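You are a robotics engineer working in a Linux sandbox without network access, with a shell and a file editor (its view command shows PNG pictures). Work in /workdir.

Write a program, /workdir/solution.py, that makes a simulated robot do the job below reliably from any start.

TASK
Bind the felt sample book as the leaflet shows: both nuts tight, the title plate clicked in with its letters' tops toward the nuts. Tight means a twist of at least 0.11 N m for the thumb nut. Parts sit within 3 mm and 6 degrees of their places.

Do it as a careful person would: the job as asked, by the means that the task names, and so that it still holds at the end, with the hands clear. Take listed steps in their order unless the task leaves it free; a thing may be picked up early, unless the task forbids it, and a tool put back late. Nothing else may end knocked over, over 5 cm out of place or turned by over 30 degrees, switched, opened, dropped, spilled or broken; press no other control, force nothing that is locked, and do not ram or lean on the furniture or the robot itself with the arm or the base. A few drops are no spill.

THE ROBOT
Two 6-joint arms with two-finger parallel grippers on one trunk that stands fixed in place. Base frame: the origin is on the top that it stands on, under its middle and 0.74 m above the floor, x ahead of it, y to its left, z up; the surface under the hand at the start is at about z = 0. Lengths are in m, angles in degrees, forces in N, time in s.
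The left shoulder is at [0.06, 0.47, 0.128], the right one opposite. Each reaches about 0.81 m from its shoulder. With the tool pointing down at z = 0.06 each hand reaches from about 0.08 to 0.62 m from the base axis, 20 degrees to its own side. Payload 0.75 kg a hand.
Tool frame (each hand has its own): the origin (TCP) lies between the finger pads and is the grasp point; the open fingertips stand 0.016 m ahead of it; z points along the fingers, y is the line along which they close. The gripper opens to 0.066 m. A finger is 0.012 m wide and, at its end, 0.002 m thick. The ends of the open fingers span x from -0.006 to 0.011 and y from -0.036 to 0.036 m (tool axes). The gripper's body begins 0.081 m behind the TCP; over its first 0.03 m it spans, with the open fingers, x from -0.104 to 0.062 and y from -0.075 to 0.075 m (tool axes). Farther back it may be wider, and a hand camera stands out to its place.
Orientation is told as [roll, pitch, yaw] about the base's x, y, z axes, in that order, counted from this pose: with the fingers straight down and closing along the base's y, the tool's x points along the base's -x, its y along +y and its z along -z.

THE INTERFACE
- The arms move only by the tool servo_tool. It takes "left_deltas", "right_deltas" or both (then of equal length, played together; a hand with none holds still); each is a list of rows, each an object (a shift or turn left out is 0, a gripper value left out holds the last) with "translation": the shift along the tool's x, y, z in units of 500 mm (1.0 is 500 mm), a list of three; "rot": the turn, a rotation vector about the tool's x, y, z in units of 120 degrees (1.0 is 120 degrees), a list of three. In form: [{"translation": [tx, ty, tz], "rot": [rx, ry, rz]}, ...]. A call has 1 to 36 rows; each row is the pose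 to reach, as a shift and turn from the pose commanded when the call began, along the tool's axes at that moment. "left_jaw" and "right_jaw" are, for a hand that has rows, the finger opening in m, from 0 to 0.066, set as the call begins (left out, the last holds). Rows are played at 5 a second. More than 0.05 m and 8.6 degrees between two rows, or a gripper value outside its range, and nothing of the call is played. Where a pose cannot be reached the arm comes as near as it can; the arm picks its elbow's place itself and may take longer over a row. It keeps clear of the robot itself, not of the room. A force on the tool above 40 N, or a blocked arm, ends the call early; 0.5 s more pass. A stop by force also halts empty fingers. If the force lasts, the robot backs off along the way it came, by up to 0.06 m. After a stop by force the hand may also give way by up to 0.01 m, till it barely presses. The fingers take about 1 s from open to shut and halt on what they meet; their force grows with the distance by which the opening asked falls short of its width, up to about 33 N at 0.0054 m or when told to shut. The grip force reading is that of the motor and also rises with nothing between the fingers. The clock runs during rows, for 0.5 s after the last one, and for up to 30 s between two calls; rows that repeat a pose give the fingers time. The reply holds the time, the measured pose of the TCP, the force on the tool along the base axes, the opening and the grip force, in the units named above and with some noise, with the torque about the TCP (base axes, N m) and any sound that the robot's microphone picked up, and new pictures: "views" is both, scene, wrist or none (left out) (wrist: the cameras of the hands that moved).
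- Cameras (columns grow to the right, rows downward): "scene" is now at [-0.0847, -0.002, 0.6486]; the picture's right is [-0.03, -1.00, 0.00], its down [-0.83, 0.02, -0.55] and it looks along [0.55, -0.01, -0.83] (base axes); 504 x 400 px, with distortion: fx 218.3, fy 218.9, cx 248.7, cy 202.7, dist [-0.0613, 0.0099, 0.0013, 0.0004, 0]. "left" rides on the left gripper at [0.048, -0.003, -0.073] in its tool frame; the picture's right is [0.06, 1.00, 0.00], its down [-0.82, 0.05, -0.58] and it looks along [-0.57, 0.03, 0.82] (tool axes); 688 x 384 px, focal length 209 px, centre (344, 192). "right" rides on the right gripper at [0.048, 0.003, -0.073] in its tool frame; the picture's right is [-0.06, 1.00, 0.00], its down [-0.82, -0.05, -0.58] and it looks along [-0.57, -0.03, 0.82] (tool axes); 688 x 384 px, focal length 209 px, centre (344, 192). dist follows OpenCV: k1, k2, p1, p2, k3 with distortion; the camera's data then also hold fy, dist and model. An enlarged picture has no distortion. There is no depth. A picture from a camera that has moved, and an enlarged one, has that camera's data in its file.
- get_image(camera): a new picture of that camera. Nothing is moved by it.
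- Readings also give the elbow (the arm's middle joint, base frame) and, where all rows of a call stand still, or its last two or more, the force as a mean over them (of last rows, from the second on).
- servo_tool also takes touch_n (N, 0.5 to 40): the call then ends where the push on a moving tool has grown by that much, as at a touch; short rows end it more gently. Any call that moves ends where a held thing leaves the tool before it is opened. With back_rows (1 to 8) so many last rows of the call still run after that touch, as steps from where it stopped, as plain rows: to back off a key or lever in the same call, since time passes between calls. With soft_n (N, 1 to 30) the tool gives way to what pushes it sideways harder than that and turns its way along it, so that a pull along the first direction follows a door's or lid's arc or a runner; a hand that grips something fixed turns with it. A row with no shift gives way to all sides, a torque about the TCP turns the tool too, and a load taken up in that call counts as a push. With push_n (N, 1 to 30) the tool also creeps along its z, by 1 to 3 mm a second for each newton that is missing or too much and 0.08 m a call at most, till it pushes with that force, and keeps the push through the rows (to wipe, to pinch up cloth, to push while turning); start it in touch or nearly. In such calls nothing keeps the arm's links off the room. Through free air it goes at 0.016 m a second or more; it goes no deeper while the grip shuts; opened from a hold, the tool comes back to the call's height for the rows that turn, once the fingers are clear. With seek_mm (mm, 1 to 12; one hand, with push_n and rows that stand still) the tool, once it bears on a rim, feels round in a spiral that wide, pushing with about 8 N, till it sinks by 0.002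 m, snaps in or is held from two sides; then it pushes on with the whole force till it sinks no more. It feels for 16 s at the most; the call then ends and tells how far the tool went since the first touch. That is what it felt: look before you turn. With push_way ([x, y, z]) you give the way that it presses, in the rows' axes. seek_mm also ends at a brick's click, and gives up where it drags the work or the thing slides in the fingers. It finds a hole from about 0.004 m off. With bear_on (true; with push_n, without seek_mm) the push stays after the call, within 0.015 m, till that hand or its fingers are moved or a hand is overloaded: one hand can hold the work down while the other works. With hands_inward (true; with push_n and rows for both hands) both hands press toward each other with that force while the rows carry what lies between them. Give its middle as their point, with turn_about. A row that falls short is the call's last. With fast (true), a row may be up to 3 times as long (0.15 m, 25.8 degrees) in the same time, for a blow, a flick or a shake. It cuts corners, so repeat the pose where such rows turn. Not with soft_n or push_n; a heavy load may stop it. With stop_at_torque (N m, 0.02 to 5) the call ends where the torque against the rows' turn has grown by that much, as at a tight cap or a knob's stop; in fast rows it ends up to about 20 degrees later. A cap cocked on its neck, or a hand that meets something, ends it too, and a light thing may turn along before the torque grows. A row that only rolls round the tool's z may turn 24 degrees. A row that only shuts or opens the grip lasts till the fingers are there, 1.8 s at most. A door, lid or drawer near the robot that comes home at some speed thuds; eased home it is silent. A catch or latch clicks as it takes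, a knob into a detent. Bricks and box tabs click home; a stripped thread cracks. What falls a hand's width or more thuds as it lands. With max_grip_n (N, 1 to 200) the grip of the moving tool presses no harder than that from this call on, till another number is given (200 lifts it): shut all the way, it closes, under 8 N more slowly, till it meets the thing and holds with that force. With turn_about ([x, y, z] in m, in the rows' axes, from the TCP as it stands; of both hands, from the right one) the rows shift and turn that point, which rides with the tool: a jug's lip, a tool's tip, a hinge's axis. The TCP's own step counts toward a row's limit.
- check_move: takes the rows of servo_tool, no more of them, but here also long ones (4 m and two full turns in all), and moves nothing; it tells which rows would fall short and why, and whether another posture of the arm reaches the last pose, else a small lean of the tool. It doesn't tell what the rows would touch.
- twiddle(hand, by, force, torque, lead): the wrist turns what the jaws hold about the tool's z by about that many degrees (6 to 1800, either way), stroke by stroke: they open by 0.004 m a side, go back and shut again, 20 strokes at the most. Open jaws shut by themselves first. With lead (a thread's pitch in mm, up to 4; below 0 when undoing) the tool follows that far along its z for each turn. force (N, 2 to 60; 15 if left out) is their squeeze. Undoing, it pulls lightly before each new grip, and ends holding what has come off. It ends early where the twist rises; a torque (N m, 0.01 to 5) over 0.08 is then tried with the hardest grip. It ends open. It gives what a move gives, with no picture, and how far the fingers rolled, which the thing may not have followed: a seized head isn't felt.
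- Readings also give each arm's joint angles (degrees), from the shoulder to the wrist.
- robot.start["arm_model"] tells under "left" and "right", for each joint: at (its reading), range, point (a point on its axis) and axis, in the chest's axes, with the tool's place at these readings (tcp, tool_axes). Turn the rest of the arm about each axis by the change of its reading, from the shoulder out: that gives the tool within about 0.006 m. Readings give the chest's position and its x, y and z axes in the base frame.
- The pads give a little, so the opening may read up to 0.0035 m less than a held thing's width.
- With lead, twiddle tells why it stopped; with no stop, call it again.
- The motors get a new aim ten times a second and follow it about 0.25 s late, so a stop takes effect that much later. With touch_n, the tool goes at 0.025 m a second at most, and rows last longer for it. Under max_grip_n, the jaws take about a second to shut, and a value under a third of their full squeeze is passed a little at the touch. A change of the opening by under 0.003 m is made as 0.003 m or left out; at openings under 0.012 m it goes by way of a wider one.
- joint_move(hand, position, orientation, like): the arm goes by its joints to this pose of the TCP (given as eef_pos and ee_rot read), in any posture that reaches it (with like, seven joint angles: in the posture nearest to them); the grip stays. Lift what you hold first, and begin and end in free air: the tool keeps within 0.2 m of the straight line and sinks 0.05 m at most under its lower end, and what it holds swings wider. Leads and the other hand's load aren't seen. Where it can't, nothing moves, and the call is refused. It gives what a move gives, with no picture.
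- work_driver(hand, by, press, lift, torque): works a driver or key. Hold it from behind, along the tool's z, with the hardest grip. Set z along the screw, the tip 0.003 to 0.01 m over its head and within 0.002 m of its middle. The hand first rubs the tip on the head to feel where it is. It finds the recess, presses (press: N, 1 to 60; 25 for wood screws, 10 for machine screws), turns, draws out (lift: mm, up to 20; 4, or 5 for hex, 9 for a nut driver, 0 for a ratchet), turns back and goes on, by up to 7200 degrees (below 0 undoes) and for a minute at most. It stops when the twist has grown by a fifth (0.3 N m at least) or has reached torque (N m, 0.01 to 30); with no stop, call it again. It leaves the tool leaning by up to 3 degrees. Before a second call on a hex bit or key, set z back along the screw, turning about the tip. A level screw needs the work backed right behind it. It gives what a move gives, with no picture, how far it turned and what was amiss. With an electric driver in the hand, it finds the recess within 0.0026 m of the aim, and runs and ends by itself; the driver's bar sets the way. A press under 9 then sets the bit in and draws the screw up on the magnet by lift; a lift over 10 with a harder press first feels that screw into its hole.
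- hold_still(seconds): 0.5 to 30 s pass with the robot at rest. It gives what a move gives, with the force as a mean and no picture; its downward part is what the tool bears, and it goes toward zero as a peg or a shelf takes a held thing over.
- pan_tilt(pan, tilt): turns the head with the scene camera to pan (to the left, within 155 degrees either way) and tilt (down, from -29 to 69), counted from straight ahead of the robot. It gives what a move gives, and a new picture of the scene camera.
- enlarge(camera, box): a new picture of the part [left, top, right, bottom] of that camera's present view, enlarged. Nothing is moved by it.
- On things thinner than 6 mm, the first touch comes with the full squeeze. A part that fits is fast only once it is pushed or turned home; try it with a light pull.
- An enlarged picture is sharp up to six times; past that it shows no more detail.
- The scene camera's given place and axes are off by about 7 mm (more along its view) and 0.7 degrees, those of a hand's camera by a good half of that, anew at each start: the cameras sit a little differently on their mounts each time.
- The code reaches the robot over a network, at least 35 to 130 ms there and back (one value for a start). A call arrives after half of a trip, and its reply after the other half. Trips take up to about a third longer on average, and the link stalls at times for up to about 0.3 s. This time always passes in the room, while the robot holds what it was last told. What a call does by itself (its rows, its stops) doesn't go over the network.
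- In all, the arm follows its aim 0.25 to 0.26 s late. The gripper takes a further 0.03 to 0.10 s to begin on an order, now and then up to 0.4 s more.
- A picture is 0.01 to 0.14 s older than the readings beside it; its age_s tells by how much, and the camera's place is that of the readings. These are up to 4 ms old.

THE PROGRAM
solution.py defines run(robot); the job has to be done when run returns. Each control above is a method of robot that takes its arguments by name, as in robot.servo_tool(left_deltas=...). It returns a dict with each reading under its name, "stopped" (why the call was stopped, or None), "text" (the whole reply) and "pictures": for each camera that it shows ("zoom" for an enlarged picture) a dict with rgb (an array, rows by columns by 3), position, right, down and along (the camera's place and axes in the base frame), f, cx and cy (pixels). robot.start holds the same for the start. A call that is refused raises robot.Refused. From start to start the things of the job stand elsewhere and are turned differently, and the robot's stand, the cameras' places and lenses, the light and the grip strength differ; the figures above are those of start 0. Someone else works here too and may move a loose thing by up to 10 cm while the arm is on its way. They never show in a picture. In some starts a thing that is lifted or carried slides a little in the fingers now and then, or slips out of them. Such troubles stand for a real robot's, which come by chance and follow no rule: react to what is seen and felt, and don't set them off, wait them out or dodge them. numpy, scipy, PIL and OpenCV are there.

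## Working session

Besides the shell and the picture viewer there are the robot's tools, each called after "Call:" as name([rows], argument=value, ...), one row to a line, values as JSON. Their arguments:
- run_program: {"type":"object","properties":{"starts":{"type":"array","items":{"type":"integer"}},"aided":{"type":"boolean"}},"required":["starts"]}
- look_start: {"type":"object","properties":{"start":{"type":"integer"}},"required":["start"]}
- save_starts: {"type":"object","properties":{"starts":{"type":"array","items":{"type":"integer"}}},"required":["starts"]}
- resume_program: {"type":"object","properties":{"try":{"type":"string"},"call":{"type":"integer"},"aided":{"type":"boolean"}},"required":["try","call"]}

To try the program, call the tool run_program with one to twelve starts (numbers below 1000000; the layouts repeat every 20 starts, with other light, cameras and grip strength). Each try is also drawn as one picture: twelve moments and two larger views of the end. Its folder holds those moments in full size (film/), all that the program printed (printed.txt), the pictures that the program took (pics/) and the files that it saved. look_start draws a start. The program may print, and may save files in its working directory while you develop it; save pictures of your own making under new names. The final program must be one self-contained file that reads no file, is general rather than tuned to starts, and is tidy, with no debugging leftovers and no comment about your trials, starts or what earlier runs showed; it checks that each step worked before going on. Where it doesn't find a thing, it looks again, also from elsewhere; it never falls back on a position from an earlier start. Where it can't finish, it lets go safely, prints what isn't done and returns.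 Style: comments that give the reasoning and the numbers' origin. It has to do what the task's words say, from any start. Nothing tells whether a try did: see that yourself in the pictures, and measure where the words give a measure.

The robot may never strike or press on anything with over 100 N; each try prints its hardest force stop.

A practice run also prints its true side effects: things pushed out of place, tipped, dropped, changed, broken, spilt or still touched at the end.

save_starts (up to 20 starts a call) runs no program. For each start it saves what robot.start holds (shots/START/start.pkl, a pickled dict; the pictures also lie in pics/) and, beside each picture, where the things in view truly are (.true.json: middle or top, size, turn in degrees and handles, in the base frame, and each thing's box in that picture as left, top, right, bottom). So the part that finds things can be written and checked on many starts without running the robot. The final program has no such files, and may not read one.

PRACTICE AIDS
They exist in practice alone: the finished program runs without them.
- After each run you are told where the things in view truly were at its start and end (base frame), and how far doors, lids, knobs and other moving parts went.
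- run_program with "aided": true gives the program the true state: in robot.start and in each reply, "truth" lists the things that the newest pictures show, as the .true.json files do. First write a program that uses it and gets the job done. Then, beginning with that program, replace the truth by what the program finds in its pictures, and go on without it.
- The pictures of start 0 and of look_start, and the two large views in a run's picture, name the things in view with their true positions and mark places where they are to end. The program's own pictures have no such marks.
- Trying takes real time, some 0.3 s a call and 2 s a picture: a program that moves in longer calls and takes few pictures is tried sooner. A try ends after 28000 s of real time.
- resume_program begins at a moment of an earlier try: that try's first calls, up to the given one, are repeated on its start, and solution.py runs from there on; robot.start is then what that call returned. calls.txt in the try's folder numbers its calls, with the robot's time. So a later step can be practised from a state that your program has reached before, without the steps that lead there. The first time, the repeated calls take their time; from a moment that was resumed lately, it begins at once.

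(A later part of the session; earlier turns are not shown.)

```bash
cd /workdir; cat src/a_vision.py
```

```text
import cv2
import numpy as np
from scipy.linalg import block_diag
from scipy.ndimage import gaussian_filter1d
from scipy.spatial import ConvexHull
from scipy.spatial.transform import Rotation

MM = 0.001
DEG = np.pi / 180
UP = np.array([0.0, 0.0, 1.0])
CAMERA = "camera"
WALL = 0.7


# ---------------------------------------------------------------- poses

def pose(rot=None, at=(0, 0, 0)):
    T = np.eye(4)
    if rot is not None:
        T[:3, :3] = rot
    T[:3, 3] = at
    return T


def turn(vector):
    return Rotation.from_rotvec(vector).as_matrix()


def turn_vector(rot):
    return Rotation.from_matrix(rot).as_rotvec()


def inverse(T):
    return pose(T[:3, :3].T, -T[:3, :3].T @ T[:3, 3])


def apply(T, points):
    return np.asarray(points) @ T[:3, :3].T + T[:3, 3]


def unit(v):
    return v / np.maximum(np.linalg.norm(v, axis=-1, keepdims=True), 1e-12)


def nudged(T, step):
    """T shifted by step[:3] and turned by step[3:] about its own origin (outer axes)."""
    return pose(turn(step[3:]) @ T[:3, :3], T[:3, 3] + step[:3])


def gap(goal, now):
    """The step for which nudged(now, step) is goal."""
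    return np.r_[goal[:3, 3] - now[:3, 3], turn_vector(goal[:3, :3] @ now[:3, :3].T)]


# ---------------------------------------------------------------- shapes

class Solid:
    """A convex piece of one colour, in mm; colour None only hides what is behind it.

    A flat piece may have upright holes, each given as (x, y, radius).
    """

    def __init__(self, corners, colour, edges=True, holes=()):
        self.corners = np.array(corners, float) * MM
        self.colour = None if colour is None else np.array(colour, float)
        self.holes = np.array(holes, float) * MM
        hull = ConvexHull(self.corners)
        self.planes, face = np.unique(hull.equations.round(7), axis=0, return_inverse=True)
        face = face.ravel()
        found = []  # each edge: its two corners and the two faces that meet in it
        for i, (triangle, neighbours) in enumerate(zip(hull.simplices, hull.neighbors)):
            for k, j in enumerate(neighbours):
                if edges and colour is not None and face[i] < face[j]:
                    found.append([*np.delete(triangle, k), face[i], face[j]])
        faces = self.planes[:, 2].argmin(), self.planes[:, 2].argmax()
        for x, y, radius in self.holes:
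            for z in (self.corners[:, 2].min(), self.corners[:, 2].max()):
                found += [[len(self.corners) + k, len(self.corners) + (k + 1) % 24, *faces] for k in range(24)]
                self.corners = np.vstack([self.corners, ring(x, y, z, radius, 24)])
        self.edges = np.array(found, int).reshape(-1, 4)


def ring(x, y, z, radius, sides):
    angles = np.arange(sides) * 2 * np.pi / sides
    return np.c_[x + radius * np.cos(angles), y + radius * np.sin(angles), np.full(sides, z)]


def box(xs, ys, zs, colour, **more):
    return Solid([(x, y, z) for x in xs for y in ys for z in zs], colour, **more)


def drum(x, y, profile, colour, sides=16, **more):
    """An upright round piece; profile lists (radius, height)."""
    return Solid(np.vstack([ring(x, y, z, r, sides) for r, z in profile]), colour, **more)


def spread_of(shift, turning):
    """Covariance of a step, from standard deviations in mm and degrees (one each, or three)."""
    return np.diag(np.r_[np.broadcast_to(shift, 3) * MM, np.broadcast_to(turning, 3) * DEG] ** 2)


def turned_spread(spread, rot):
    both = block_diag(rot, rot)
    return both @ spread @ both.T


def at_least(spread, least):
    """The spread, widened wherever it is narrower than a diagonal one."""
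    scale = np.sqrt(np.outer(np.diag(least), np.diag(least)))
    values, vectors = np.linalg.eigh(spread / scale)
    return (vectors * np.maximum(values, 1)) @ vectors.T * scale


class Thing:
    """Solids at a pose T that is known within `spread`.

    A thing that rides on another, or on the CAMERA, goes with it, and its spread counts from there.
    """

    def __init__(self, name, solids, T, spread=None, rides=None):
        self.name, self.solids, self.T, self.spread, self.rides = name, solids, T, spread, rides

    def shape(self):
        return np.vstack([solid.corners for solid in self.solids])

    def corners(self):
        return apply(self.T, self.shape())


# ---------------------------------------------------------------- pictures

OPPONENTS = np.array([[1, -1, 0], [0.55, 0.55, -1.1]], np.float32)


def tones(rgb):
    """Log brightness and two hue ratios. A shadow changes the first and leaves the others."""
    light = rgb.mean(-1, keepdims=True) + 20
    return np.concatenate([np.log(light), rgb @ OPPONENTS.T / light], -1)


class View:
    """A picture, its lens, and T, where the camera is believed to be (x right, y down)."""

    def __init__(self, picture, T):
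        rgb = np.ascontiguousarray(picture["rgb"])
        self.f, self.centre = picture["f"], np.array([picture["cx"], picture["cy"]]) - 0.5
        if "dist" in picture:
            K = np.array([[self.f, 0, self.centre[0]], [0, picture["fy"], self.centre[1]], [0, 0, 1]])
            plain = np.array([[self.f, 0, self.centre[0]], [0, self.f, self.centre[1]], [0, 0, 1]])
            rgb = cv2.undistort(rgb, K, np.array(picture["dist"], float), None, plain)
        self.rgb, self.T = rgb.astype(np.float32), T
        self.size = np.array(rgb.shape[1::-1])
        self.blurred = {}

    def tones(self, scale):
        if scale not in self.blurred:
            self.blurred[scale] = tones(cv2.GaussianBlur(self.rgb, (0, 0), 0.7 * scale))
        return self.blurred[scale]

    def project(self, points):
        local = apply(inverse(self.T), points)
        return local[..., :2] / np.maximum(local[..., 2:], 1e-6) * self.f + self.centre

    def rays(self, pixels):
        flat = (np.asarray(pixels, float) - self.centre) / self.f
        return np.concatenate([flat, np.ones_like(flat[..., :1])], -1) @ self.T[:3, :3].T

    def on_level(self, pixels, z):
        rays = self.rays(pixels)
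        return self.T[:3, 3] + rays * (z - self.T[2, 3]) / rays[..., 2:]

    def blur(self, thing):
        """By how many pixels a thing's edges may be off."""
        size = np.linalg.norm(thing.corners() - thing.T[:3, 3], axis=1).mean()
        variance = np.linalg.eigvalsh(thing.spread[:3, :3] + thing.spread[3:, 3:] * size ** 2)[-1]
        return self.f * np.sqrt(variance) / np.linalg.norm(thing.T[:3, 3] - self.T[:3, 3])

    def holds(self, pixels, margin=0):
        return np.all((pixels >= margin) & (pixels <= self.size - 1 - margin), axis=-1)


def camera_pose(picture):
    axes = np.column_stack([picture["right"], picture["down"], picture["along"]])
    return pose(Rotation.from_matrix(axes).as_matrix(), picture["position"])


def sample(image, pixels):
    flat = np.asarray(pixels, np.float32).reshape(-1, 2)
    rows = -(-len(flat) // 1000)
    padded = np.zeros((rows * 1000, 2), np.float32)
    padded[:len(flat)] = flat
    out = cv2.remap(image, padded.reshape(rows, 1000, 2), None, cv2.INTER_LINEAR,
                    borderMode=cv2.BORDER_REPLICATE)
    return out.reshape(rows * 1000, -1)[:len(flat)].reshape(*np.shape(pixels)[:-1], -1)


def render(view, things, pixels):
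    """Colour, depth and index of the thing that the model shows at these pixels.

    The colour is NaN where it is unknown: on the robot and beyond the model.
    """
    shape = pixels.shape[:-1]
    pixels = pixels.reshape(-1, 2)
    rays = view.rays(pixels)
    depth = np.full(len(rays), np.inf)
    colour = np.full((len(rays), 3), np.nan)
    owner = np.full(len(rays), -1)
    u, v = pixels.T.copy()
    for index, thing in enumerate(things):
        to_camera = inverse(view.T) @ thing.T
        eye = apply(inverse(thing.T), view.T[:3, 3])
        for solid in thing.solids:
            local = apply(to_camera, solid.corners)
            if local[:, 2].max() < 0.005:
                continue
            flat = local[:, :2] / np.maximum(local[:, 2:], 1e-4) * view.f + view.centre
            low, high = flat.min(0), flat.max(0)
            near = np.flatnonzero((u >= low[0]) & (u <= high[0]) & (v >= low[1]) & (v <= high[1]))
            if not len(near):
                continue
            normals = solid.planes[:, :3] @ thing.T[:3, :3].T
            slope = rays[near] @ normals.T
            with np.errstate(divide="ignore", invalid="ignore"):
                t = -(solid.planes[:, :3] @ eye + solid.planes[:, 3]) / slope
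            entries = np.where(slope < 0, t, -np.inf)
            face = entries.argmax(1)
            enter = entries.max(1)
            leave = np.where(slope > 0, t, np.inf).min(1)
            hit = (enter < leave) & (enter > 0) & (enter < depth[near])
            # Light comes from above: upright faces show about two thirds as bright.
            shade = 0.65 + 0.35 * np.clip(normals[face, 2], 0, 1)
            for x, y, radius in solid.holes:
                way = (rays[near] @ thing.T[:3, :3])[:, :2]
                enters, leaves = (np.linalg.norm(eye[:2] + way * d[:, None] - [x, y], axis=1) < radius
                                  for d in (enter, leave))
                hit &= ~(enters & leaves)
                shade[enters], enter[enters] = WALL, leave[enters]
            near = near[hit]
            depth[near], owner[near] = enter[hit], index
            colour[near] = np.nan if solid.colour is None else shade[hit, None] * solid.colour
    return colour.reshape(*shape, 3), depth.reshape(shape), owner.reshape(shape)


def outline(view, thing, spacing):
    """Points on the outlines of a thing's solids, their edges' directions (its own axes), and weights."""
    eye = apply(inverse(thing.T), view.T[:3, 3])
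    starts, ends, tags = [], [], []
    for number, solid in enumerate(thing.solids):
        facing = solid.planes[:, :3] @ eye + solid.planes[:, 3] > 0
        edges = solid.edges[facing[solid.edges[:, 2]] != facing[solid.edges[:, 3]]]
        starts.append(solid.corners[edges[:, 0]])
        ends.append(solid.corners[edges[:, 1]])
        tags.append(np.c_[np.full(len(edges), number), edges[:, :2]])
    starts, ends, tags = np.concatenate(starts), np.concatenate(ends), np.concatenate(tags)
    # Cut every edge into 1 mm bits, then keep one bit for each `spacing` pixels.
    counts = np.ceil(np.linalg.norm(ends - starts, axis=1) / MM).astype(int)
    edge = np.repeat(np.arange(len(counts)), counts)
    share = (np.arange(len(edge)) - np.repeat(np.cumsum(counts) - counts, counts) + 0.5) / counts[edge]
    bit = (ends - starts)[edge] / counts[edge, None]
    points = starts[edge] + share[:, None] * (ends - starts)[edge]
    pixels = view.project(apply(thing.T, points))
    length = np.linalg.norm(view.project(apply(thing.T, points + bit)) - pixels, axis=1)
    length = np.where(view.holds(pixels, 2), np.minimum(length, spacing), 0)
    keep = np.diff(np.floor(np.cumsum(length) / spacing), prepend=0) > 0
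    return points[keep], unit(bit[keep]), np.c_[tags[edge], share][keep]


class Edges:
    """The model's edges, looked for in a picture.

    Across each edge the model's colour profile is slid along the picture's, so that
    neighbouring edges and side faces are allowed for. Steps are scale / 2 pixels, and
    score holds the correlation for up to reach * scale pixels either way.
    """

    def __init__(self, view, things, wanted, scale, reach):
        self.view, self.step, self.slide = view, scale / 2, int(2 * reach)
        parts = [(things[i].T, i, *outline(view, things[i], 3.5 + 1.5 * scale)) for i in wanted]
        index = np.concatenate([np.full(len(p), i) for _, i, p, _, _ in parts])
        tags = np.concatenate([p for _, _, _, _, p in parts])
        world = np.concatenate([apply(T, p) for T, _, p, _, _ in parts])
        ahead = np.concatenate([apply(T, p + d * 1e-4) for T, _, p, d, _ in parts])
        pixels = view.project(world)
        tangent = unit(view.project(ahead) - pixels)
        normal = tangent[:, ::-1] * [1, -1]

        def across(steps, sideways=0.0):
            return (pixels + sideways * tangent)[:, None] + steps[:, None] * normal[:, None]

        half = 8
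        steps = (np.arange(-half, half) + 0.5) * self.step
        # The two profiles beside a point differ at corners, where an edge has no one normal.
        colour = render(view, things, np.stack([across(steps, -1.2), across(steps, 1.2)]))[0]
        depth = render(view, things, across(np.array([-0.02, 0.02])))[1].min(1)
        model = tones(colour.mean(0))
        jump = model[:, half] - model[:, half - 1]
        use = (np.isfinite(model).all((1, 2)) & view.holds(across(steps[[0, -1]])).all(1)
               & (depth > apply(inverse(view.T), world)[:, 2] - 0.7 * MM)
               & (np.abs(colour[0] - colour[1]).max(2).mean(1) < 6)
               & (np.linalg.norm(jump, axis=1) > 0.12))
        pixels, tangent, normal, jump = pixels[use], tangent[use], normal[use], jump[use]
        self.index, self.points, self.tags = index[use], world[use], tags[use]
        self.pixels, self.normal = pixels, normal
        self.score = np.zeros((len(pixels), 2 * self.slide + 1))
        if not len(pixels):
            return
        # Where the hue changes, brightness gets little say, as shadows lie beside most parts.
        say = np.ones_like(jump)[:, None]
        say[:, 0, 0] = np.clip(1.1 - 3 * np.linalg.norm(jump[:, 1:], axis=1), 0.3, 1)
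        model = tones(gaussian_filter1d(colour.mean(0)[use], 1.9, axis=1, mode="nearest"))
        model = np.diff(model, axis=1) * say
        steps = (np.arange(-half - self.slide, half + self.slide) + 0.5) * self.step
        seen = np.mean([sample(view.tones(scale), across(steps, s)) for s in (-1.5, 0, 1.5)], axis=0)
        window = np.hanning(2 * half + 1)[1:-1]
        seen = np.lib.stride_tricks.sliding_window_view(np.diff(seen, axis=1) * say, len(window), axis=1)
        power = np.einsum("nwc,nwc,w->n", model, model, window)[:, None]
        # The added power keeps faint grain from correlating as well as a real edge.
        self.score = np.einsum("nscw,nwc,w->ns", seen, model, window) / np.sqrt(
            power * (np.einsum("nscw,nscw,w->ns", seen, seen, window) + 0.04 * power))

    def slopes(self, about):
        """How far each edge moves across itself (pixels) for a step of its thing about a point."""
        local = apply(inverse(self.view.T), self.points)
        flat = local[:, :2] / local[:, 2:]
        shift = np.c_[self.normal, -np.sum(self.normal * flat, axis=1)] * self.view.f / local[:, 2:]
        shift = shift @ self.view.T[:3, :3].T
        return np.c_[shift, np.cross(self.points - about, shift)]

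    def vote(self, slopes, mean, spread):
        """The step, from a normal prior, that most edges agree with (cross-entropy search)."""
        random = np.random.default_rng(0)
        gain = np.pad(np.clip(self.score - 0.5, 0, None), ((0, 0), (1, 1)))
        rows = np.arange(len(gain))
        stiffness = np.linalg.inv(spread)
        best, cloud = mean[None], spread
        for count in (1500, 500, 500, 300, 300, 300):
            tries = best[random.integers(len(best), size=count)]
            tries = np.vstack([best, tries + random.standard_normal((count, 6)) @ np.linalg.cholesky(cloud).T])
            columns = np.rint(tries @ slopes.T / self.step).astype(int) + self.slide + 1
            worth = gain[rows, columns.clip(0, gain.shape[1] - 1)].sum(1)
            worth -= 0.5 * np.einsum("ni,ij,nj->n", tries - mean, stiffness, tries - mean)
            best = tries[np.argsort(-worth)[:25]]
            cloud = 0.4 * np.cov(best.T) + 0.1 * cloud
        return best[0]

    def peaks(self, expected):
        """Each edge's offset (pixels) and correlation at its best peak near the expected offset."""
        offsets = np.arange(-self.slide, self.slide + 1) * self.step
        near = self.score - ((offsets - expected[:, None]) / (12 * self.step)) ** 2
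        inner = self.score[:, 1:-1]
        summit = (inner >= self.score[:, :-2]) & (inner >= self.score[:, 2:])
        best = np.where(summit, near[:, 1:-1], -9).argmax(1) + 1
        rows = np.arange(len(best))
        before, peak, after = (self.score[rows, best + k] for k in (-1, 0, 1))
        fine = np.clip(0.5 * (after - before) / np.maximum(2 * peak - before - after, 1e-6), -1, 1)
        return offsets[best] + fine * self.step, np.where(summit[rows, best - 1], peak, 0)


def fit(view, things, free, levels, camera=None, marks=()):
    """Move the free things, and the camera if its spread is given, onto the picture's edges.

    marks are things that stay put and tell where the camera is. levels lists (scale, reach)
    from coarse to fine. Returns the last edges, with how well each was met, and the
    covariance that is left (the camera's block first).
    """
    blocks = ([] if camera is None else [view]) + free
    stiffness = np.linalg.inv(block_diag(*[camera if b is view else b.spread for b in blocks]))
    believed = [b.T.copy() for b in blocks]
    riders = [[t for t in things if t.rides == (CAMERA if b is view else b)] for b in blocks]
    # A step of the camera moves all that does not ride on it, the other way.
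    sways = np.array([[(t is b or t in own) - (b is view) for t in things] for b, own in zip(blocks, riders)])
    wanted = [i for i, t in enumerate(things) if t in free or t in marks or t.rides in free and t.spread is not None]
    for scale, reach in levels:
        edges = Edges(view, things, wanted, scale, reach)
        slopes = np.hstack([edges.slopes(b.T[:3, 3]) * sway[edges.index, None] for b, sway in zip(blocks, sways)])
        mean = np.concatenate([gap(T, b.T) for T, b in zip(believed, blocks)])
        wide = len(blocks) == 1 and reach > 4
        step = edges.vote(slopes, mean, np.linalg.inv(stiffness)) if wide else 0 * mean
        for k in range(8):
            if k % 3 == 0:
                offsets, peak = edges.peaks(slopes @ step)
            miss = offsets - slopes @ step
            noise = scale * max(0.4, 0.7 ** k * reach / 4)
            # Neighbouring points share their errors, so four of them count as one.
            weight = np.clip((peak - 0.55) / 0.25, 0, 1) / (1 + (miss / noise / 2) ** 2) ** 2 / noise ** 2 / 4
            information = slopes.T @ (slopes * weight[:, None]) + stiffness
            step = np.linalg.solve(information, slopes.T @ (weight * offsets) + stiffness @ mean)
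        before = [b.T for b in blocks]
        for b, own in zip(blocks, step.reshape(-1, 6)):
            b.T = nudged(b.T, own)
        for b, T, own in zip(blocks, before, riders):
            carry = b.T @ inverse(T)
            believed = [carry @ was if other in own else was for was, other in zip(believed, blocks)]
            for thing in own:
                thing.T = carry @ thing.T
    edges.miss, edges.peak, edges.offsets = offsets - slopes @ step, peak, offsets
    edges.met = (peak > 0.7) & (np.abs(edges.miss) < 1.2 * scale)
    return edges, np.linalg.inv(information)


def coarse_levels(blur):
    """The levels that catch edges lying off by a standard deviation of `blur` pixels."""
    scale = np.clip(blur / 4, 1, 6)
    return [] if blur < 2 else [(scale, 10)] + [(scale / 2, 4)] * int(scale > 2)


def level_pose(at, yaw=0.0):
    return pose(turn(UP * yaw), at)


def from_above(centre, pixel, side):
    """An empty, square view straight down on a point from far up, x to the right."""
    return View({"rgb": np.zeros((side, side, 3)), "f": 5 / pixel, "cx": side / 2, "cy": side / 2},
                pose(np.diag([1.0, -1.0, -1.0]), centre + 5 * UP))


def all_pixels(view):
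    return np.stack(np.meshgrid(*map(np.arange, view.size)), -1).astype(float)


def unlike(seen, colour):
    """How badly tones match a colour, up to 9. Brightness counts least, as shadows change it."""
    return np.minimum(np.sum(((seen - tones(colour)) / [0.35, 0.13, 0.2]) ** 2, axis=-1), 9)


def true_tones(view, things, pixels):
    """The picture's tones at these pixels, with its exposure and colour cast taken out."""
    grid = all_pixels(view)[::8, ::8]
    ratio = render(view, things, grid)[0] / (sample(view.rgb, grid) + 1)
    known = np.isfinite(ratio[..., 0])
    return tones((sample(view.rgb, pixels) + 1) * (np.median(ratio[known], axis=0) if known.any() else 1))


def presence(view, things, thing):
    """The share of a thing's visible face that looks more like it than like what lies behind it."""
    flat = view.project(thing.corners())
    pixels = np.stack(np.meshgrid(*np.linspace(flat.min(0), flat.max(0), 60).T), -1).reshape(-1, 2)
    pixels = pixels[view.holds(pixels)]
    own, _, owner = render(view, things, pixels)
    behind = render(view, [t for t in things if t is not thing], pixels)[0]
    telling = (owner == things.index(thing)) & (unlike(tones(own), behind) > 2)
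    if telling.sum() < 30:
        return 0.0
    seen = true_tones(view, things, pixels[telling])
    return np.mean(unlike(seen, own[telling]) < unlike(seen, behind[telling]))


def likely_places(view, others, part, near, allowed):
    """Where the part, laid flat, would explain the picture better than the other things do.

    Gives up to three (point that its middle is seen against, yaw), the best first.
    """
    pixel = 1.5 * MM
    ground = from_above(near, pixel, 340)
    points = ground.on_level(all_pixels(ground), near[2])
    pixels = view.project(points)
    expected = render(view, others, pixels)[0]
    usable = view.holds(pixels) & np.isfinite(expected[..., 0]) & allowed(points)
    seen = true_tones(view, others, pixels)
    misfit = np.nan_to_num(unlike(seen, expected))
    sketch = from_above(part.middle, pixel, 101)
    pattern = render(sketch, [Thing("", part.solids, np.eye(4))], all_pixels(sketch))[0]
    colours = np.unique([solid.colour for solid in part.solids], axis=0)
    gains = [((misfit - unlike(seen, colour)) * usable).astype(np.float32) for colour in colours]
    masks = [np.isclose(pattern, colour, atol=1).all(-1).astype(np.float32) for colour in colours]
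    yaws = np.arange(0, 360, part.yaw_step)
    scores = np.array([sum(cv2.filter2D(gain, -1, cv2.warpAffine(mask, turning, mask.shape))
                           for gain, mask in zip(gains, masks))
                       for turning in (cv2.getRotationMatrix2D(tuple(sketch.centre), yaw, 1) for yaw in yaws.tolist())])
    best, found = scores.max(0) / np.sum(masks) * allowed(points), []
    while len(found) < 3 and best.max() > 1.2:
        row, column = np.unravel_index(best.argmax(), best.shape)
        found.append((points[row, column], yaws[scores[:, row, column].argmax()] * DEG, best.max()))
        best[np.linalg.norm(points - points[row, column], axis=-1) < 0.8 * part.width] = 0
    return found


def ways_to_lie(view, others, part, place, yaw):
    """The poses in which the part could rest where it is seen, each as (worth, pose, spread)."""
    own = part.shape() - part.middle
    footprint = view.project(place + own @ turn(UP * yaw).T)
    behind = view.T[2, 3] + view.rays(footprint)[:, 2] * render(view, others, footprint)[1]
    floors = np.unique(np.percentile(np.clip(behind, 0, 0.05), [10, 90], method="nearest").round(3))
    ways = []
    for tilt, spread in part.postures:
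        rot = turn(UP * yaw) @ turn(tilt)
        for floor in floors:
            at = view.on_level(view.project(place), floor - (own @ rot[2]).min())
            ways.append((0, pose(rot, at - rot @ part.middle), spread))
    return ways


def weigh(view, others, part, ways):
    """Fit each way to a picture. Edges that are met add to its worth and missed ones take from it."""
    weighed = []
    for worth, T, spread in ways:
        trial = Thing(part.name, part.solids, T, spread)
        edges, after = fit(view, others + [trial], [trial], coarse_levels(view.blur(trial)) + [(1.5, 3), (1, 3)])
        # The next picture's camera is itself some millimetres off.
        weighed.append((worth + 2 * edges.met.sum() - len(edges.met), trial.T,
                        np.diag(np.minimum(np.diag(spread), np.diag(after + spread_of(2, 3))))))
    weighed.sort(key=lambda way: -way[0])
    return [way for way in weighed if way[0] > weighed[0][0] - 25]


def clearance(one, other):
    """A lower bound for the distance between two things, from their solids' face planes."""
    def gaps(thing, facing):
        corners = apply(inverse(thing.T) @ facing.T, facing.shape())
        firsts = np.cumsum([0] + [len(solid.corners) for solid in facing.solids[:-1]])
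        return np.array([np.minimum.reduceat(corners @ solid.planes[:, :3].T + solid.planes[:, 3], firsts).max(1)
                         for solid in thing.solids])
    return np.maximum(gaps(one, other), gaps(other, one).T).min()
```

```bash
cd /workdir; cat src/b_kit.py
```

```text
# ---------------------------------------------------------------- the kit
# Sizes (mm) and colours were measured in close pictures of the kit. The board's axes:
# x away from the robot, y to the left, origin on the table under its middle. A part with
# holes has its origin on its underside, midway between the holes.

TABLE, BOARD, RIM, WOOD = (130, 130, 126), (78, 78, 76), (42, 38, 36), (108, 82, 54)
CARD, STRIP, BRASS, BLACK = (132, 131, 124), (96, 76, 52), (105, 76, 16), (20, 20, 20)
FELTS = {"green": (34, 82, 34), "blue": (28, 50, 112), "red": (112, 28, 26),
         "yellow": (140, 108, 18), "pink": (130, 72, 86)}  # in the leaflet's order
LEAF_PLACES = [(-72, 175), (108, -175), (108, 175), (-72, -175), (18, 175)]
COVER_PLACE = (18, -175)
SPACER_PLACES = [(-90, 335), (-90, -335), (90, 335), (0, -335), (0, 335)]
HOLES = [(0, 40, 3.3), (0, -40, 3.3)]
BOARD_TOP, RAIL_TOP, POST_TOP = 12 * MM, 20 * MM, 42 * MM  # the posts from the back's underside
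RESTING = spread_of([0.3, 0.3, 0.15], [0.1, 0.1, 0.15])  # how far a thing at rest may be off
IN_NEST = spread_of([0.7, 0.7, 0.1], [0.1, 0.1, 0.6])  # the back cover has 1 mm of play


class Part(Thing):
    """A thing to be handled. T is None while it is lost, and `last` is where it was last known.

    It is gripped across `width` at `middle`, with the fingers' lowest corner `bite` below
    its underside, and it adds `rise` to the stack.
    """

    play = spread_of([0.35, 0.35, 0.4], [0.2, 0.6, 0.35])  # 6 mm holes on 5 mm posts
    yaw_step = 4
    postures = [(np.zeros(3), spread_of([3, 3, 1], [1, 1, 3]))] + [
        (np.array([x, y, 0]) * DEG, spread_of(5, [6, 10, 4])) for x in (0, -14, 14) for y in (0, -25, 25)]

    def __init__(self, name, solids, T, middle, width, rise, bite=1.7):
        super().__init__(name, solids, T, RESTING)
        self.middle, self.width, self.rise, self.bite = np.array(middle) * MM, width * MM, rise * MM, bite * MM
        self.last, self.seat = T[:3, 3], None  # seat: its place in the back cover's axes

    def lose(self):
        if self.T is not None:
            self.T, self.last, self.rides = None, self.T[:3, 3], None


class Nut(Part):
    play = spread_of([0.15, 0.15, 1], 0.5)
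    yaw_step = 360
    postures = [(np.zeros(3), spread_of([3, 3, 0.2], 0.2)), (np.array([np.pi, 0, 0]), spread_of([3, 3, 0.2], 0.2))] + [
        (np.array([np.cos(way), np.sin(way), 0]) * tilt * DEG, spread_of([3, 3, 1], 12))
        for tilt in (90, 45, 135) for way in np.arange(10) * np.pi / 5]

    def __init__(self, near):
        super().__init__("thumb nut", nut_solids(), near, (0, 0, 8.1), 18, 13)
        self.lose()  # the nuts have no fixed place


def board_solids():
    solids = [box((-600, 600), (-900, 900), (-10, 0), TABLE, edges=False),
              box((-140, 140), (-415, 415), (0, 12), RIM),
              box((-136, 136), (-415, 415), (11, 12.5), BOARD),
              box((141, 400), (-260, 260), (0, 0.5), 0.6 * np.array(TABLE), edges=False)]  # in the leaflet's shade
    for s in (-1, 1):
        for x, y in SPACER_PLACES:
            solids.append(box((x - 14, x + 14), (y + s * 46, y + s * 54), (12, 20), WOOD))
        for x, y in LEAF_PLACES + [COVER_PLACE]:
            solids.append(box((x - 34.5, x - 8.5), (y + s * 41, y + s * 49), (12, 20), WOOD))
        solids.append(box((86, 114), (s * 12, s * 20), (12, 20), WOOD))
        solids.append(drum(35, s * 40, [(2, 12), (2, 19)], 0.8 * np.array(WOOD), sides=12))
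        for t in (-1, 1):  # the corners of the nest
            solids.append(box((t * 28.3 - 60, t * 36 - 60), (s * 55.7, s * 77), (12, 15), WOOD))
            solids.append(box((t * 14.7 - 60, t * 36 - 60), (s * 69.3, s * 77), (12, 15), WOOD))
    return solids


def leaflet_solids():
    return [Solid([(x, y, z) for x, z in ((162, 0), (172, 0), (358, 266), (348, 266)) for y in (-230, 230)],
                  TABLE, edges=False)]


def leaf_solids(number, felt):
    return [box((-44, 8), (-57, 65), (0, 1.9), CARD, holes=HOLES),
            box((-41, -11), (-53, 61), (1.5, 4.4), felt),
            box((8 - 10.4 * number, -2.4 - 10.4 * number), (-68, -57), (0, 2), felt, edges=False)]


def cover_solids():
    frame = [box((-27 + s * 10.3, -27 + s * 12.2), (-28.2, 36.2), (2, 5.1), BRASS) for s in (-1, 1)]
    frame += [box((-39.2, -14.8), (4 + s * 30.4, 4 + s * 32.2), (2, 5.1), BRASS) for s in (-1, 1)]
    return [box((-44, 8), (-57, 65), (0, 3), (20, 54, 52), holes=HOLES)] + frame


def back_solids():
    posts = [drum(0, y, [(2.5, 4), (2.5, 40.9), (1.6, 42)], BRASS) for _, y, _ in HOLES]
    return [box((-46, 10), (-69, 69), (0, 4.8), (34, 36, 42))] + posts


def nut_solids():
    """The knurled head, the collar under it, and the bore's two dark mouths."""
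    return [drum(0, 0, [(5.9, 3), (8.9, 4.4), (8.9, 12.2), (7.7, 13)], BRASS, sides=24), drum(0, 0, [(5.9, 0), (5.9, 4.5)], BRASS),
            *[drum(0, 0, [(2.7, z - 0.03), (2.7, z + 0.03)], (30, 22, 8)) for z in (0, 13)]]


def finger_solids(opening):
    """The fingers, from the middle of their ends: true to shape for 20 mm, masked beyond."""
    solids = []
    for s in (-1, 1):
        def level(z, xs, ys):
            return [(x, s * (opening / MM / 2 + y), z) for x in xs for y in ys]
        solids += [Solid(level(0, (-2.55, 7.55), (0, 1.55)) + level(-20, (-10.1, 11.3), (2.1, 10.6)), BLACK),
                   Solid(level(-15, (-9, 11), (1, 9)) + level(-80, (-38, 24), (5, 42)), None),
                   Solid(level(-58, (-20, 27), (16, 110)) + level(-85, (-20, 27), (16, 110)), None)]
    return solids


def hand_solids(narrow, wide):
    """The room that the hand takes while its fingers go between two openings, with 1.5 mm to spare."""
    solids = [box((-104, 62), (-75, 75), (-127, -97), None), box((-45, 45), (-45, 45), (-230, -127), None),
              box((28, 67), (-25, 25), (-110, -76), None)]  # body, wrist and camera
    for s in (-1, 1):
        def level(z, xs, thickness):
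            return [(x, s * y, z) for x in xs for y in (narrow / MM / 2, wide / MM / 2 + thickness)]
        solids += [Solid(level(0, (-4, 9), 3) + level(-20, (-11.5, 13), 12), None),
                   Solid(level(-20, (-11.5, 13), 12) + level(-85, (-38, 27), 43), None)]
    return solids


class Kit:
    """Everything on the board, where it is believed to be."""

    def __init__(self, T):
        def at(x, y, z=RAIL_TOP / MM):
            return T @ pose(at=np.array([x, y, z]) * MM)
        self.board = Thing("board", board_solids(), T)
        self.leaflet = Thing("leaflet", leaflet_solids(), T)
        self.back = Part("back cover", back_solids(), at(-42, 0, 12), (-18, 0, 0), 56, 5)
        self.pages = []  # bottom to top, as the leaflet shows them
        for number, (colour, felt) in enumerate(FELTS.items()):
            self.pages += [
                Part(f"{colour} leaf", leaf_solids(number, felt), at(*LEAF_PLACES[number]), (-18, 0, 0), 52, 2),
                Part(f"spacer {number + 1}", [box((-8, 8), (-57, 57), (0, 2.8), STRIP, holes=HOLES)],
                     at(*SPACER_PLACES[number]), (0, 0, 0), 16, 3)]
        self.cover = Part("front cover", cover_solids(), at(*COVER_PLACE), (-18, 0, 0), 52, 3, bite=0.4)
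        self.pages.append(self.cover)
        for page, height in zip(self.pages, np.cumsum([part.rise for part in [self.back, *self.pages]])):
            page.seat = pose(at=height * UP)
        self.plate = Part("title plate", [box((-10, 10), (-30, 30), (0, 5.7), (135, 135, 132))],
                          at(100, 0), (0, 0, 0), 20, 6, bite=-1.8)
        self.plate.seat = self.cover.seat @ pose(at=np.array([-27, 4, 3]) * MM)
        self.nuts = [Nut(at(60, 0)), Nut(at(60, 0))]

    def things(self):
        return [t for t in (self.board, self.leaflet, self.back, *self.pages, self.plate, *self.nuts) if t.T is not None]

    def bind(self, part):
        """From now on the part is taken to lie in its seat and to move with the back cover."""
        part.T, part.rides = self.back.T @ part.seat, self.back
        self.disturb()

    def disturb(self):
        """After a touch the book may stand anywhere in its play, and its upper parts in theirs."""
        self.back.spread = IN_NEST
        bound = [t for t in self.things() if t.rides is self.back]
        buried = [t for t in bound if t in self.pages][:-2]
        for part in bound:
            part.T, part.spread = self.back.T @ part.seat, None if part in buried else part.play

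    def within(self, points):
        """The space where parts are sought: the board and the table around it, up to the leaflet."""
        local = apply(inverse(self.board.T), points)
        return (local[..., 0] > -0.26) & (local[..., 0] < 0.172) & (np.abs(local[..., 1]) < 0.5)
```

```bash
cd /workdir; cat src/c_arm.py
```

```text
# ---------------------------------------------------------------- an arm

JOINTS = [0, 1, 3, 4, 5, 6]  # the third of the seven readings is no joint
TIPS = pose(at=(0, 0, 16 * MM))  # "tool" below is the middle of the finger ends, 16 mm past the TCP
FINGERS_DOWN = np.diag([-1.0, 1.0, -1.0])
ROLL = np.eye(6)[5]  # the last joint, here counted anticlockwise as seen from behind either hand
SUBSETS = [np.flatnonzero([k >> j & 1 for j in range(6)]) for k in range(1, 64)]

# What lies between an arm's readings and the truth, as standard deviations: the arm's
# stand, its joints' zeros, their flex per metre of lever, the camera's turn on its mount,
# and a rest that changes with the posture.
STAND, ZEROS, FLEX, MOUNT, REST = slice(0, 6), slice(6, 12), slice(12, 18), slice(18, 21), slice(21, 27)
REST_SPREAD = spread_of(0.9, 0.14)
ERROR_SPREAD = block_diag(spread_of([14, 12, 1.5], [0.2, 0.2, 1]),
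                          np.diag((np.array([1.5, 1, 1, 3, 2.5, 3, 0.1, 2, 2, 2, 2, 0.1]) * DEG) ** 2),
                          np.eye(3) * (0.5 * DEG) ** 2, REST_SPREAD)

# Measured in free air: a joint hangs below its command by SAG per metre of lever, and friction
# holds it STICKING + GRINDING * lever short of there. It lands within about SCATTER.
SAG = np.array([0, 2.05, 1.6, 0, 0, 0]) * DEG
STICKING = np.array([0.2, 0.15, 0.2, 0.16, 0.2, 0.17]) * DEG
GRINDING = np.array([0, 1.4, 1.0, 0, 0, 0]) * DEG
SAG_LOAD = 8  # N on the hand bend the joints as far as SAG
SCATTER = 0.17 * DEG

# The elbow reads 11 degrees when the arm is straight. Plans keep 25 mm of reach in hand for
# the way there and for aligning, and 10 degrees of roll.
STRETCHED, BENT, ROLLED = 16 * DEG, 45 * DEG, 160 * DEG


class Arm:
    """One arm. Poses are true ones: its pictures teach it how far off its readings are."""

    def __init__(self, robot, side):
        self.robot, self.side, self.sign = robot, side, 1 if side == "left" else -1
        start, model = robot.start, robot.start["arm_model"][side]
        chest = pose(np.transpose(start["chest axes"]), start["chest position"])
        self.mirror = np.where(ROLL, -np.sign(np.dot(model["axis"][-1], model["tool_axes"][2])), 1)
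        self.home = np.array(model["at"])[JOINTS] * DEG * self.mirror
        self.limits = np.sort(np.array(model["range"])[JOINTS] * DEG * self.mirror[:, None])
        self.points = apply(chest, np.array(model["point"])[JOINTS])
        self.axes = unit(np.array(model["axis"])[JOINTS] @ chest[:3, :3].T) * self.mirror[:, None]
        self.end = chest @ pose(np.transpose(model["tool_axes"]), model["tcp"])
        self.end[:3, :3] = turn(turn_vector(self.end[:3, :3]))
        self.errors, self.spread = np.zeros(len(ERROR_SPREAD)), ERROR_SPREAD.copy()
        self.trim = np.zeros((2, 6))  # learnt extra lead for each joint, going down and going up
        self.held = self.grip = self.taken_from = None
        self.read(start)
        self.looked_from = self.aim = self.easy = self.q
        self.sent = self.chain(self.q)[0]
        self.field = View(start["pictures"][side], camera_pose(start["pictures"][side]))
        self.mount = inverse(self.sent) @ self.field.T
        self.eye = inverse(TIPS) @ self.mount

    def chain(self, q):
        """The TCP as the robot reads it at these joint angles, and its Jacobian."""
        moved, axes, points = np.eye(4), np.empty((6, 3)), np.empty((6, 3))
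        for j, rot in enumerate(turn(self.axes * (q - self.home)[:, None])):
            axes[j], points[j] = moved[:3, :3] @ self.axes[j], apply(moved, self.points[j])
            moved = moved @ pose(rot, self.points[j] - rot @ self.points[j])
        T = moved @ self.end
        return T, np.vstack([np.cross(axes, T[:3, 3] - points).T, axes.T])

    def read(self, reply):
        self.reply, self.opening = reply, reply[f"{self.side}_opening"]
        self.q = np.array(reply[f"{self.side}_joint angles"])[JOINTS] * DEG * self.mirror
        rot = Rotation.from_euler("xyz", reply[f"{self.side}_ee_rot"], degrees=True).as_matrix()
        self.refine(pose(rot @ FINGERS_DOWN, reply[f"{self.side}_eef_pos"]), 1)

    def refine(self, tcp, trust):
        """The joints read to 0.1 degree only; the TCP's reading refines them about fivefold."""
        T, jacobian = self.chain(self.q)
        weight = 1 / leeway_of(1, 1)
        self.q = self.q + np.linalg.lstsq(np.vstack([jacobian * weight[:, None], np.eye(6) * trust / DEG]),
                                          np.r_[gap(tcp, T) * weight, np.zeros(6)], rcond=None)[0]

    def picture(self, around=None):
        """A picture from the hand, enlarged up to threefold around the points if any are given."""
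        if around is None:
            picture = self.robot.get_image(camera=self.side)["pictures"][self.side]
        else:
            self.field.T, size = self.camera(), self.field.size
            pixels = self.field.project(around)
            half = size / 2 * np.clip(np.max((np.ptp(pixels, axis=0) + 30) / size), 1 / 3, 1)
            middle = np.clip((pixels.min(0) + pixels.max(0)) / 2, half, size - half)
            box = np.r_[middle - half, middle + half].round().astype(int).tolist()
            picture = self.robot.enlarge(camera=self.side, box=box)["pictures"]["zoom"]
        self.refine(camera_pose(picture) @ inverse(self.mount), 0.1)  # a joint may have slipped meanwhile
        return picture

    def tool(self, q=None, errors=None):
        q, errors = self.q if q is None else q, self.errors if errors is None else errors
        bent = q + errors[ZEROS] + errors[FLEX] * self.chain(q)[1][2]
        return nudged(nudged(np.eye(4), errors[STAND]) @ self.chain(bent)[0] @ TIPS, errors[REST])

    def camera(self, errors=None):
        errors = self.errors if errors is None else errors
        return self.tool(errors=errors) @ pose(turn(errors[MOUNT])) @ self.eye

    def camera_doubt(self):
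        """How the camera's pose depends on the errors, and its spread before a new picture."""
        keep = np.ones(len(self.errors))
        keep[REST] = np.exp(-np.linalg.norm(self.q - self.looked_from) / (40 * DEG) - 0.01)
        self.errors, self.spread, self.looked_from = self.errors * keep, self.spread * np.outer(keep, keep), self.q
        self.spread[REST, REST] += REST_SPREAD * (1 - keep[-1] ** 2)
        now = self.camera()
        slopes = np.column_stack([gap(self.camera(self.errors + 1e-6 * e), now) / 1e-6 for e in np.eye(len(keep))])
        return slopes, slopes @ self.spread @ slopes.T + spread_of(0.05, 0.02)

    def learn(self, slopes, before, seen_from, after):
        """A Kalman update from where a picture turned out to be taken."""
        gain = self.spread @ slopes.T @ np.linalg.inv(before)
        self.errors = self.errors + gain @ gap(seen_from, self.camera())
        self.spread = self.spread - gain @ (before - after) @ gain.T

    def slopes(self, q, point):
        """The Jacobian of a point that moves with the tool."""
        T, jacobian = self.chain(q + self.errors[ZEROS])
        jacobian[:3] += np.cross(jacobian[3:].T, point - T[:3, 3]).T
        return jacobian

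    def solve(self, goal, q):
        """Joint angles near q that bring the tool to goal, or None if that is out of reach."""
        left = self.tool(q)[:3, :3].T @ goal[:3, :3]
        q = q - ROLL * np.arctan2(left[1, 0] - left[0, 1], left[0, 0] + left[1, 1])  # or the wrist might flip
        for _ in range(25):
            T = self.tool(q)
            step = np.linalg.lstsq(self.slopes(q, T[:3, 3]), gap(goal, T), rcond=1e-4)[0]
            q = q + step / max(1, np.abs(step).max() / 0.3)
            if np.abs(step).max() < 1e-4:
                q[5] = (q[5] + np.pi) % (2 * np.pi) - np.pi
                inside = np.all((q > self.limits[:, 0] + 4 * DEG) & (q < self.limits[:, 1] - 4 * DEG))
                return q if inside and min(q[2], q[4]) > STRETCHED else None
        return None

    def reaches(self, goal):
        q = self.solve(goal, self.easy)
        return q is not None and q[2] > BENT and abs(q[5]) < ROLLED

    def command(self, q, way):
        """What to ask of the joints so that they get to q, moving each the given way (-1 to 1)."""
        lever = -self.chain(q)[1][2]
        lead = STICKING + GRINDING * np.abs(lever) + np.where(way > 0, self.trim[1], self.trim[0])
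        return q - SAG * lever + way * lead + (1 - np.abs(way)) * (self.trim[1] - self.trim[0]) / 2

    def play(self, aims, jaw=None, **options):
        """Send joint commands as rows. Rows count from the last commanded pose, so that is tracked."""
        for first in range(0, len(aims), 36):
            poses = [self.chain(aim)[0] for aim in aims[first:first + 36]]
            steps = [inverse(self.sent) @ T for T in poses]
            options[f"{self.side}_deltas"] = [
                {"translation": (D[:3, 3] / 0.5).tolist(), "rot": (turn_vector(D[:3, :3]) / (120 * DEG)).tolist()}
                for D in steps]
            if jaw is not None:
                options[f"{self.side}_jaw"] = float(jaw)
            try:
                self.read(self.robot.servo_tool(**options))
            except self.robot.Refused as refusal:
                raise Setback(refusal) from refusal
            self.sent, self.aim = poses[-1], aims[first + len(poses) - 1]
            if self.reply["stopped"]:
                self.sent, self.aim = self.chain(self.q)[0], self.q  # a stop leaves the command where the arm is
                raise Setback(self.reply["stopped"])

    def hold(self, rows=1, jaw=None, **options):
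        self.play([self.aim] * rows, jaw, **options)

    def roll(self, by):
        """Turn the last joint alone, within the 24 degrees that such a row may have."""
        count = int(abs(by) / (23 * DEG)) + 1
        self.play([self.aim + ROLL * by * k / count for k in range(1, count + 1)])

    def press(self, force):
        """Bear straight down. Asking for a deeper pose would push sideways too, through the wrist."""
        bend = -SAG * self.chain(self.q)[1][2]
        self.play([self.command(self.q, np.sign(bend)) + bend * force / SAG_LOAD] * 3)

    def twist(self):
        """The torque that resists a clockwise roll."""
        return -np.dot(self.reply[f"{self.side}_torque"], self.chain(self.q)[0][:3, 2])

    def back_off(self, distance, jaw=None):
        """Straight up from wherever the robot's own skills or stops have left the command."""
        rise = self.tool()[:3, :3].T @ UP * distance / 0.5
        rows = [{"translation": (rise * k / 4).tolist()} for k in range(1, 5)]
        options = {} if jaw is None else {f"{self.side}_jaw": float(jaw)}
        self.read(self.robot.servo_tool(**{f"{self.side}_deltas": rows}, **options))
        self.resync()

    def resync(self):
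        """A joint move is the one way to give the commanded pose outright; this one stays in place."""
        self.aim = self.command(self.q, np.zeros(6))
        self.sent = self.chain(self.aim)[0]
        angles = Rotation.from_matrix(self.sent[:3, :3] @ FINGERS_DOWN).as_euler("xyz", degrees=True)
        self.read(self.robot.joint_move(hand=self.side, position=self.sent[:3, 3].tolist(),
                                        orientation=angles.tolist()))

    def follow(self, path, touching=False, **options):
        """Lead the joints along a path, then ease off to where friction holds them best."""
        start, goal = self.q, path[-1]
        way = np.clip(np.diff([start, *path], axis=0) / (0.08 * DEG), -1, 1)
        aims = [self.command(q, w) for q, w in zip(path, way)]
        idle = np.all(np.array(path) == start, axis=0)
        aims = [np.where(idle, self.aim, aim) for aim in aims + aims[-1:] + [self.command(goal, 0 * goal)]]
        self.play(aims, **options)
        if not touching:
            for j in np.flatnonzero(np.abs(way[-1]) == 1):
                up = int(way[-1, j] > 0)
                self.trim[up, j] = np.clip(self.trim[up, j] + 0.3 * (goal - self.q)[j] * way[-1, j],
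                                           -STICKING[j], 2 * STICKING[j] + 0.5 * GRINDING[j])

    def move(self, *goals, pace=25 * MM, **options):
        """Straight lines through the goals, at most `pace` and 6 degrees a row.

        The roll is led by its joint, so it goes the way round that keeps within its range.
        """
        def joints(goal, near):
            q = self.solve(goal, near)
            if q is None:
                raise Setback(f"the {self.side} arm cannot reach {goal[:3, 3].round(3)}")
            return q

        def rolled(T, angle):
            return T @ pose(turn(-UP * angle))

        path = [self.q]
        for goal in goals:
            first, last = path[-1][5], joints(goal, path[-1])[5]
            start = rolled(self.tool(path[-1]), -first)
            step = gap(rolled(goal, -last), start)
            count = int(max(np.linalg.norm(step[:3]) / pace,
                            (np.linalg.norm(step[3:]) + abs(last - first)) / (7 * DEG))) + 1
            for share in np.arange(1, count + 1) / count:
                path.append(joints(rolled(nudged(start, step * share), first + share * (last - first)), path[-1]))
        self.follow(path[1:], **options)

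    def nudge(self, goal, frame, leeway, **options):
        """One small step of tool @ frame toward goal, by the joints that leave the least error.

        Every joint that moves adds its scatter, so the long levers stay still where they can.
        """
        now = self.tool() @ frame
        slopes, miss = self.slopes(self.q, now[:3, 3]) / leeway[:, None], gap(goal, now) / leeway
        best = None
        for subset in SUBSETS:
            part = slopes[:, subset]
            step = np.linalg.solve(part.T @ part + np.eye(len(subset)) / (4 * DEG) ** 2, part.T @ miss)
            cost = np.sum((part @ step - miss) ** 2) + np.sum(part ** 2) * SCATTER ** 2
            if best is None or cost < best[0]:
                best = cost, subset, step
        q = self.q.copy()
        q[best[1]] += best[2]
        self.follow([q], **options)

    def settle(self, goal, frame, leeway, tries=12, **options):
        """Nudge until within the leeway (shifts and turns about the base's axes).

        A tilt gets twice its leeway, as mending it takes the joints that scatter most.
        """
        for _ in range(tries):
            if np.all(np.abs(gap(goal, self.tool() @ frame)) < leeway * [1, 1, 1, 2, 2, 1]):
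                return True
            self.nudge(goal, frame, leeway, **options)
        return False


class Setback(Exception):
    """A step did not work out."""


def leeway_of(shift, turning):
    return np.sqrt(np.diag(spread_of(shift, turning)))
```

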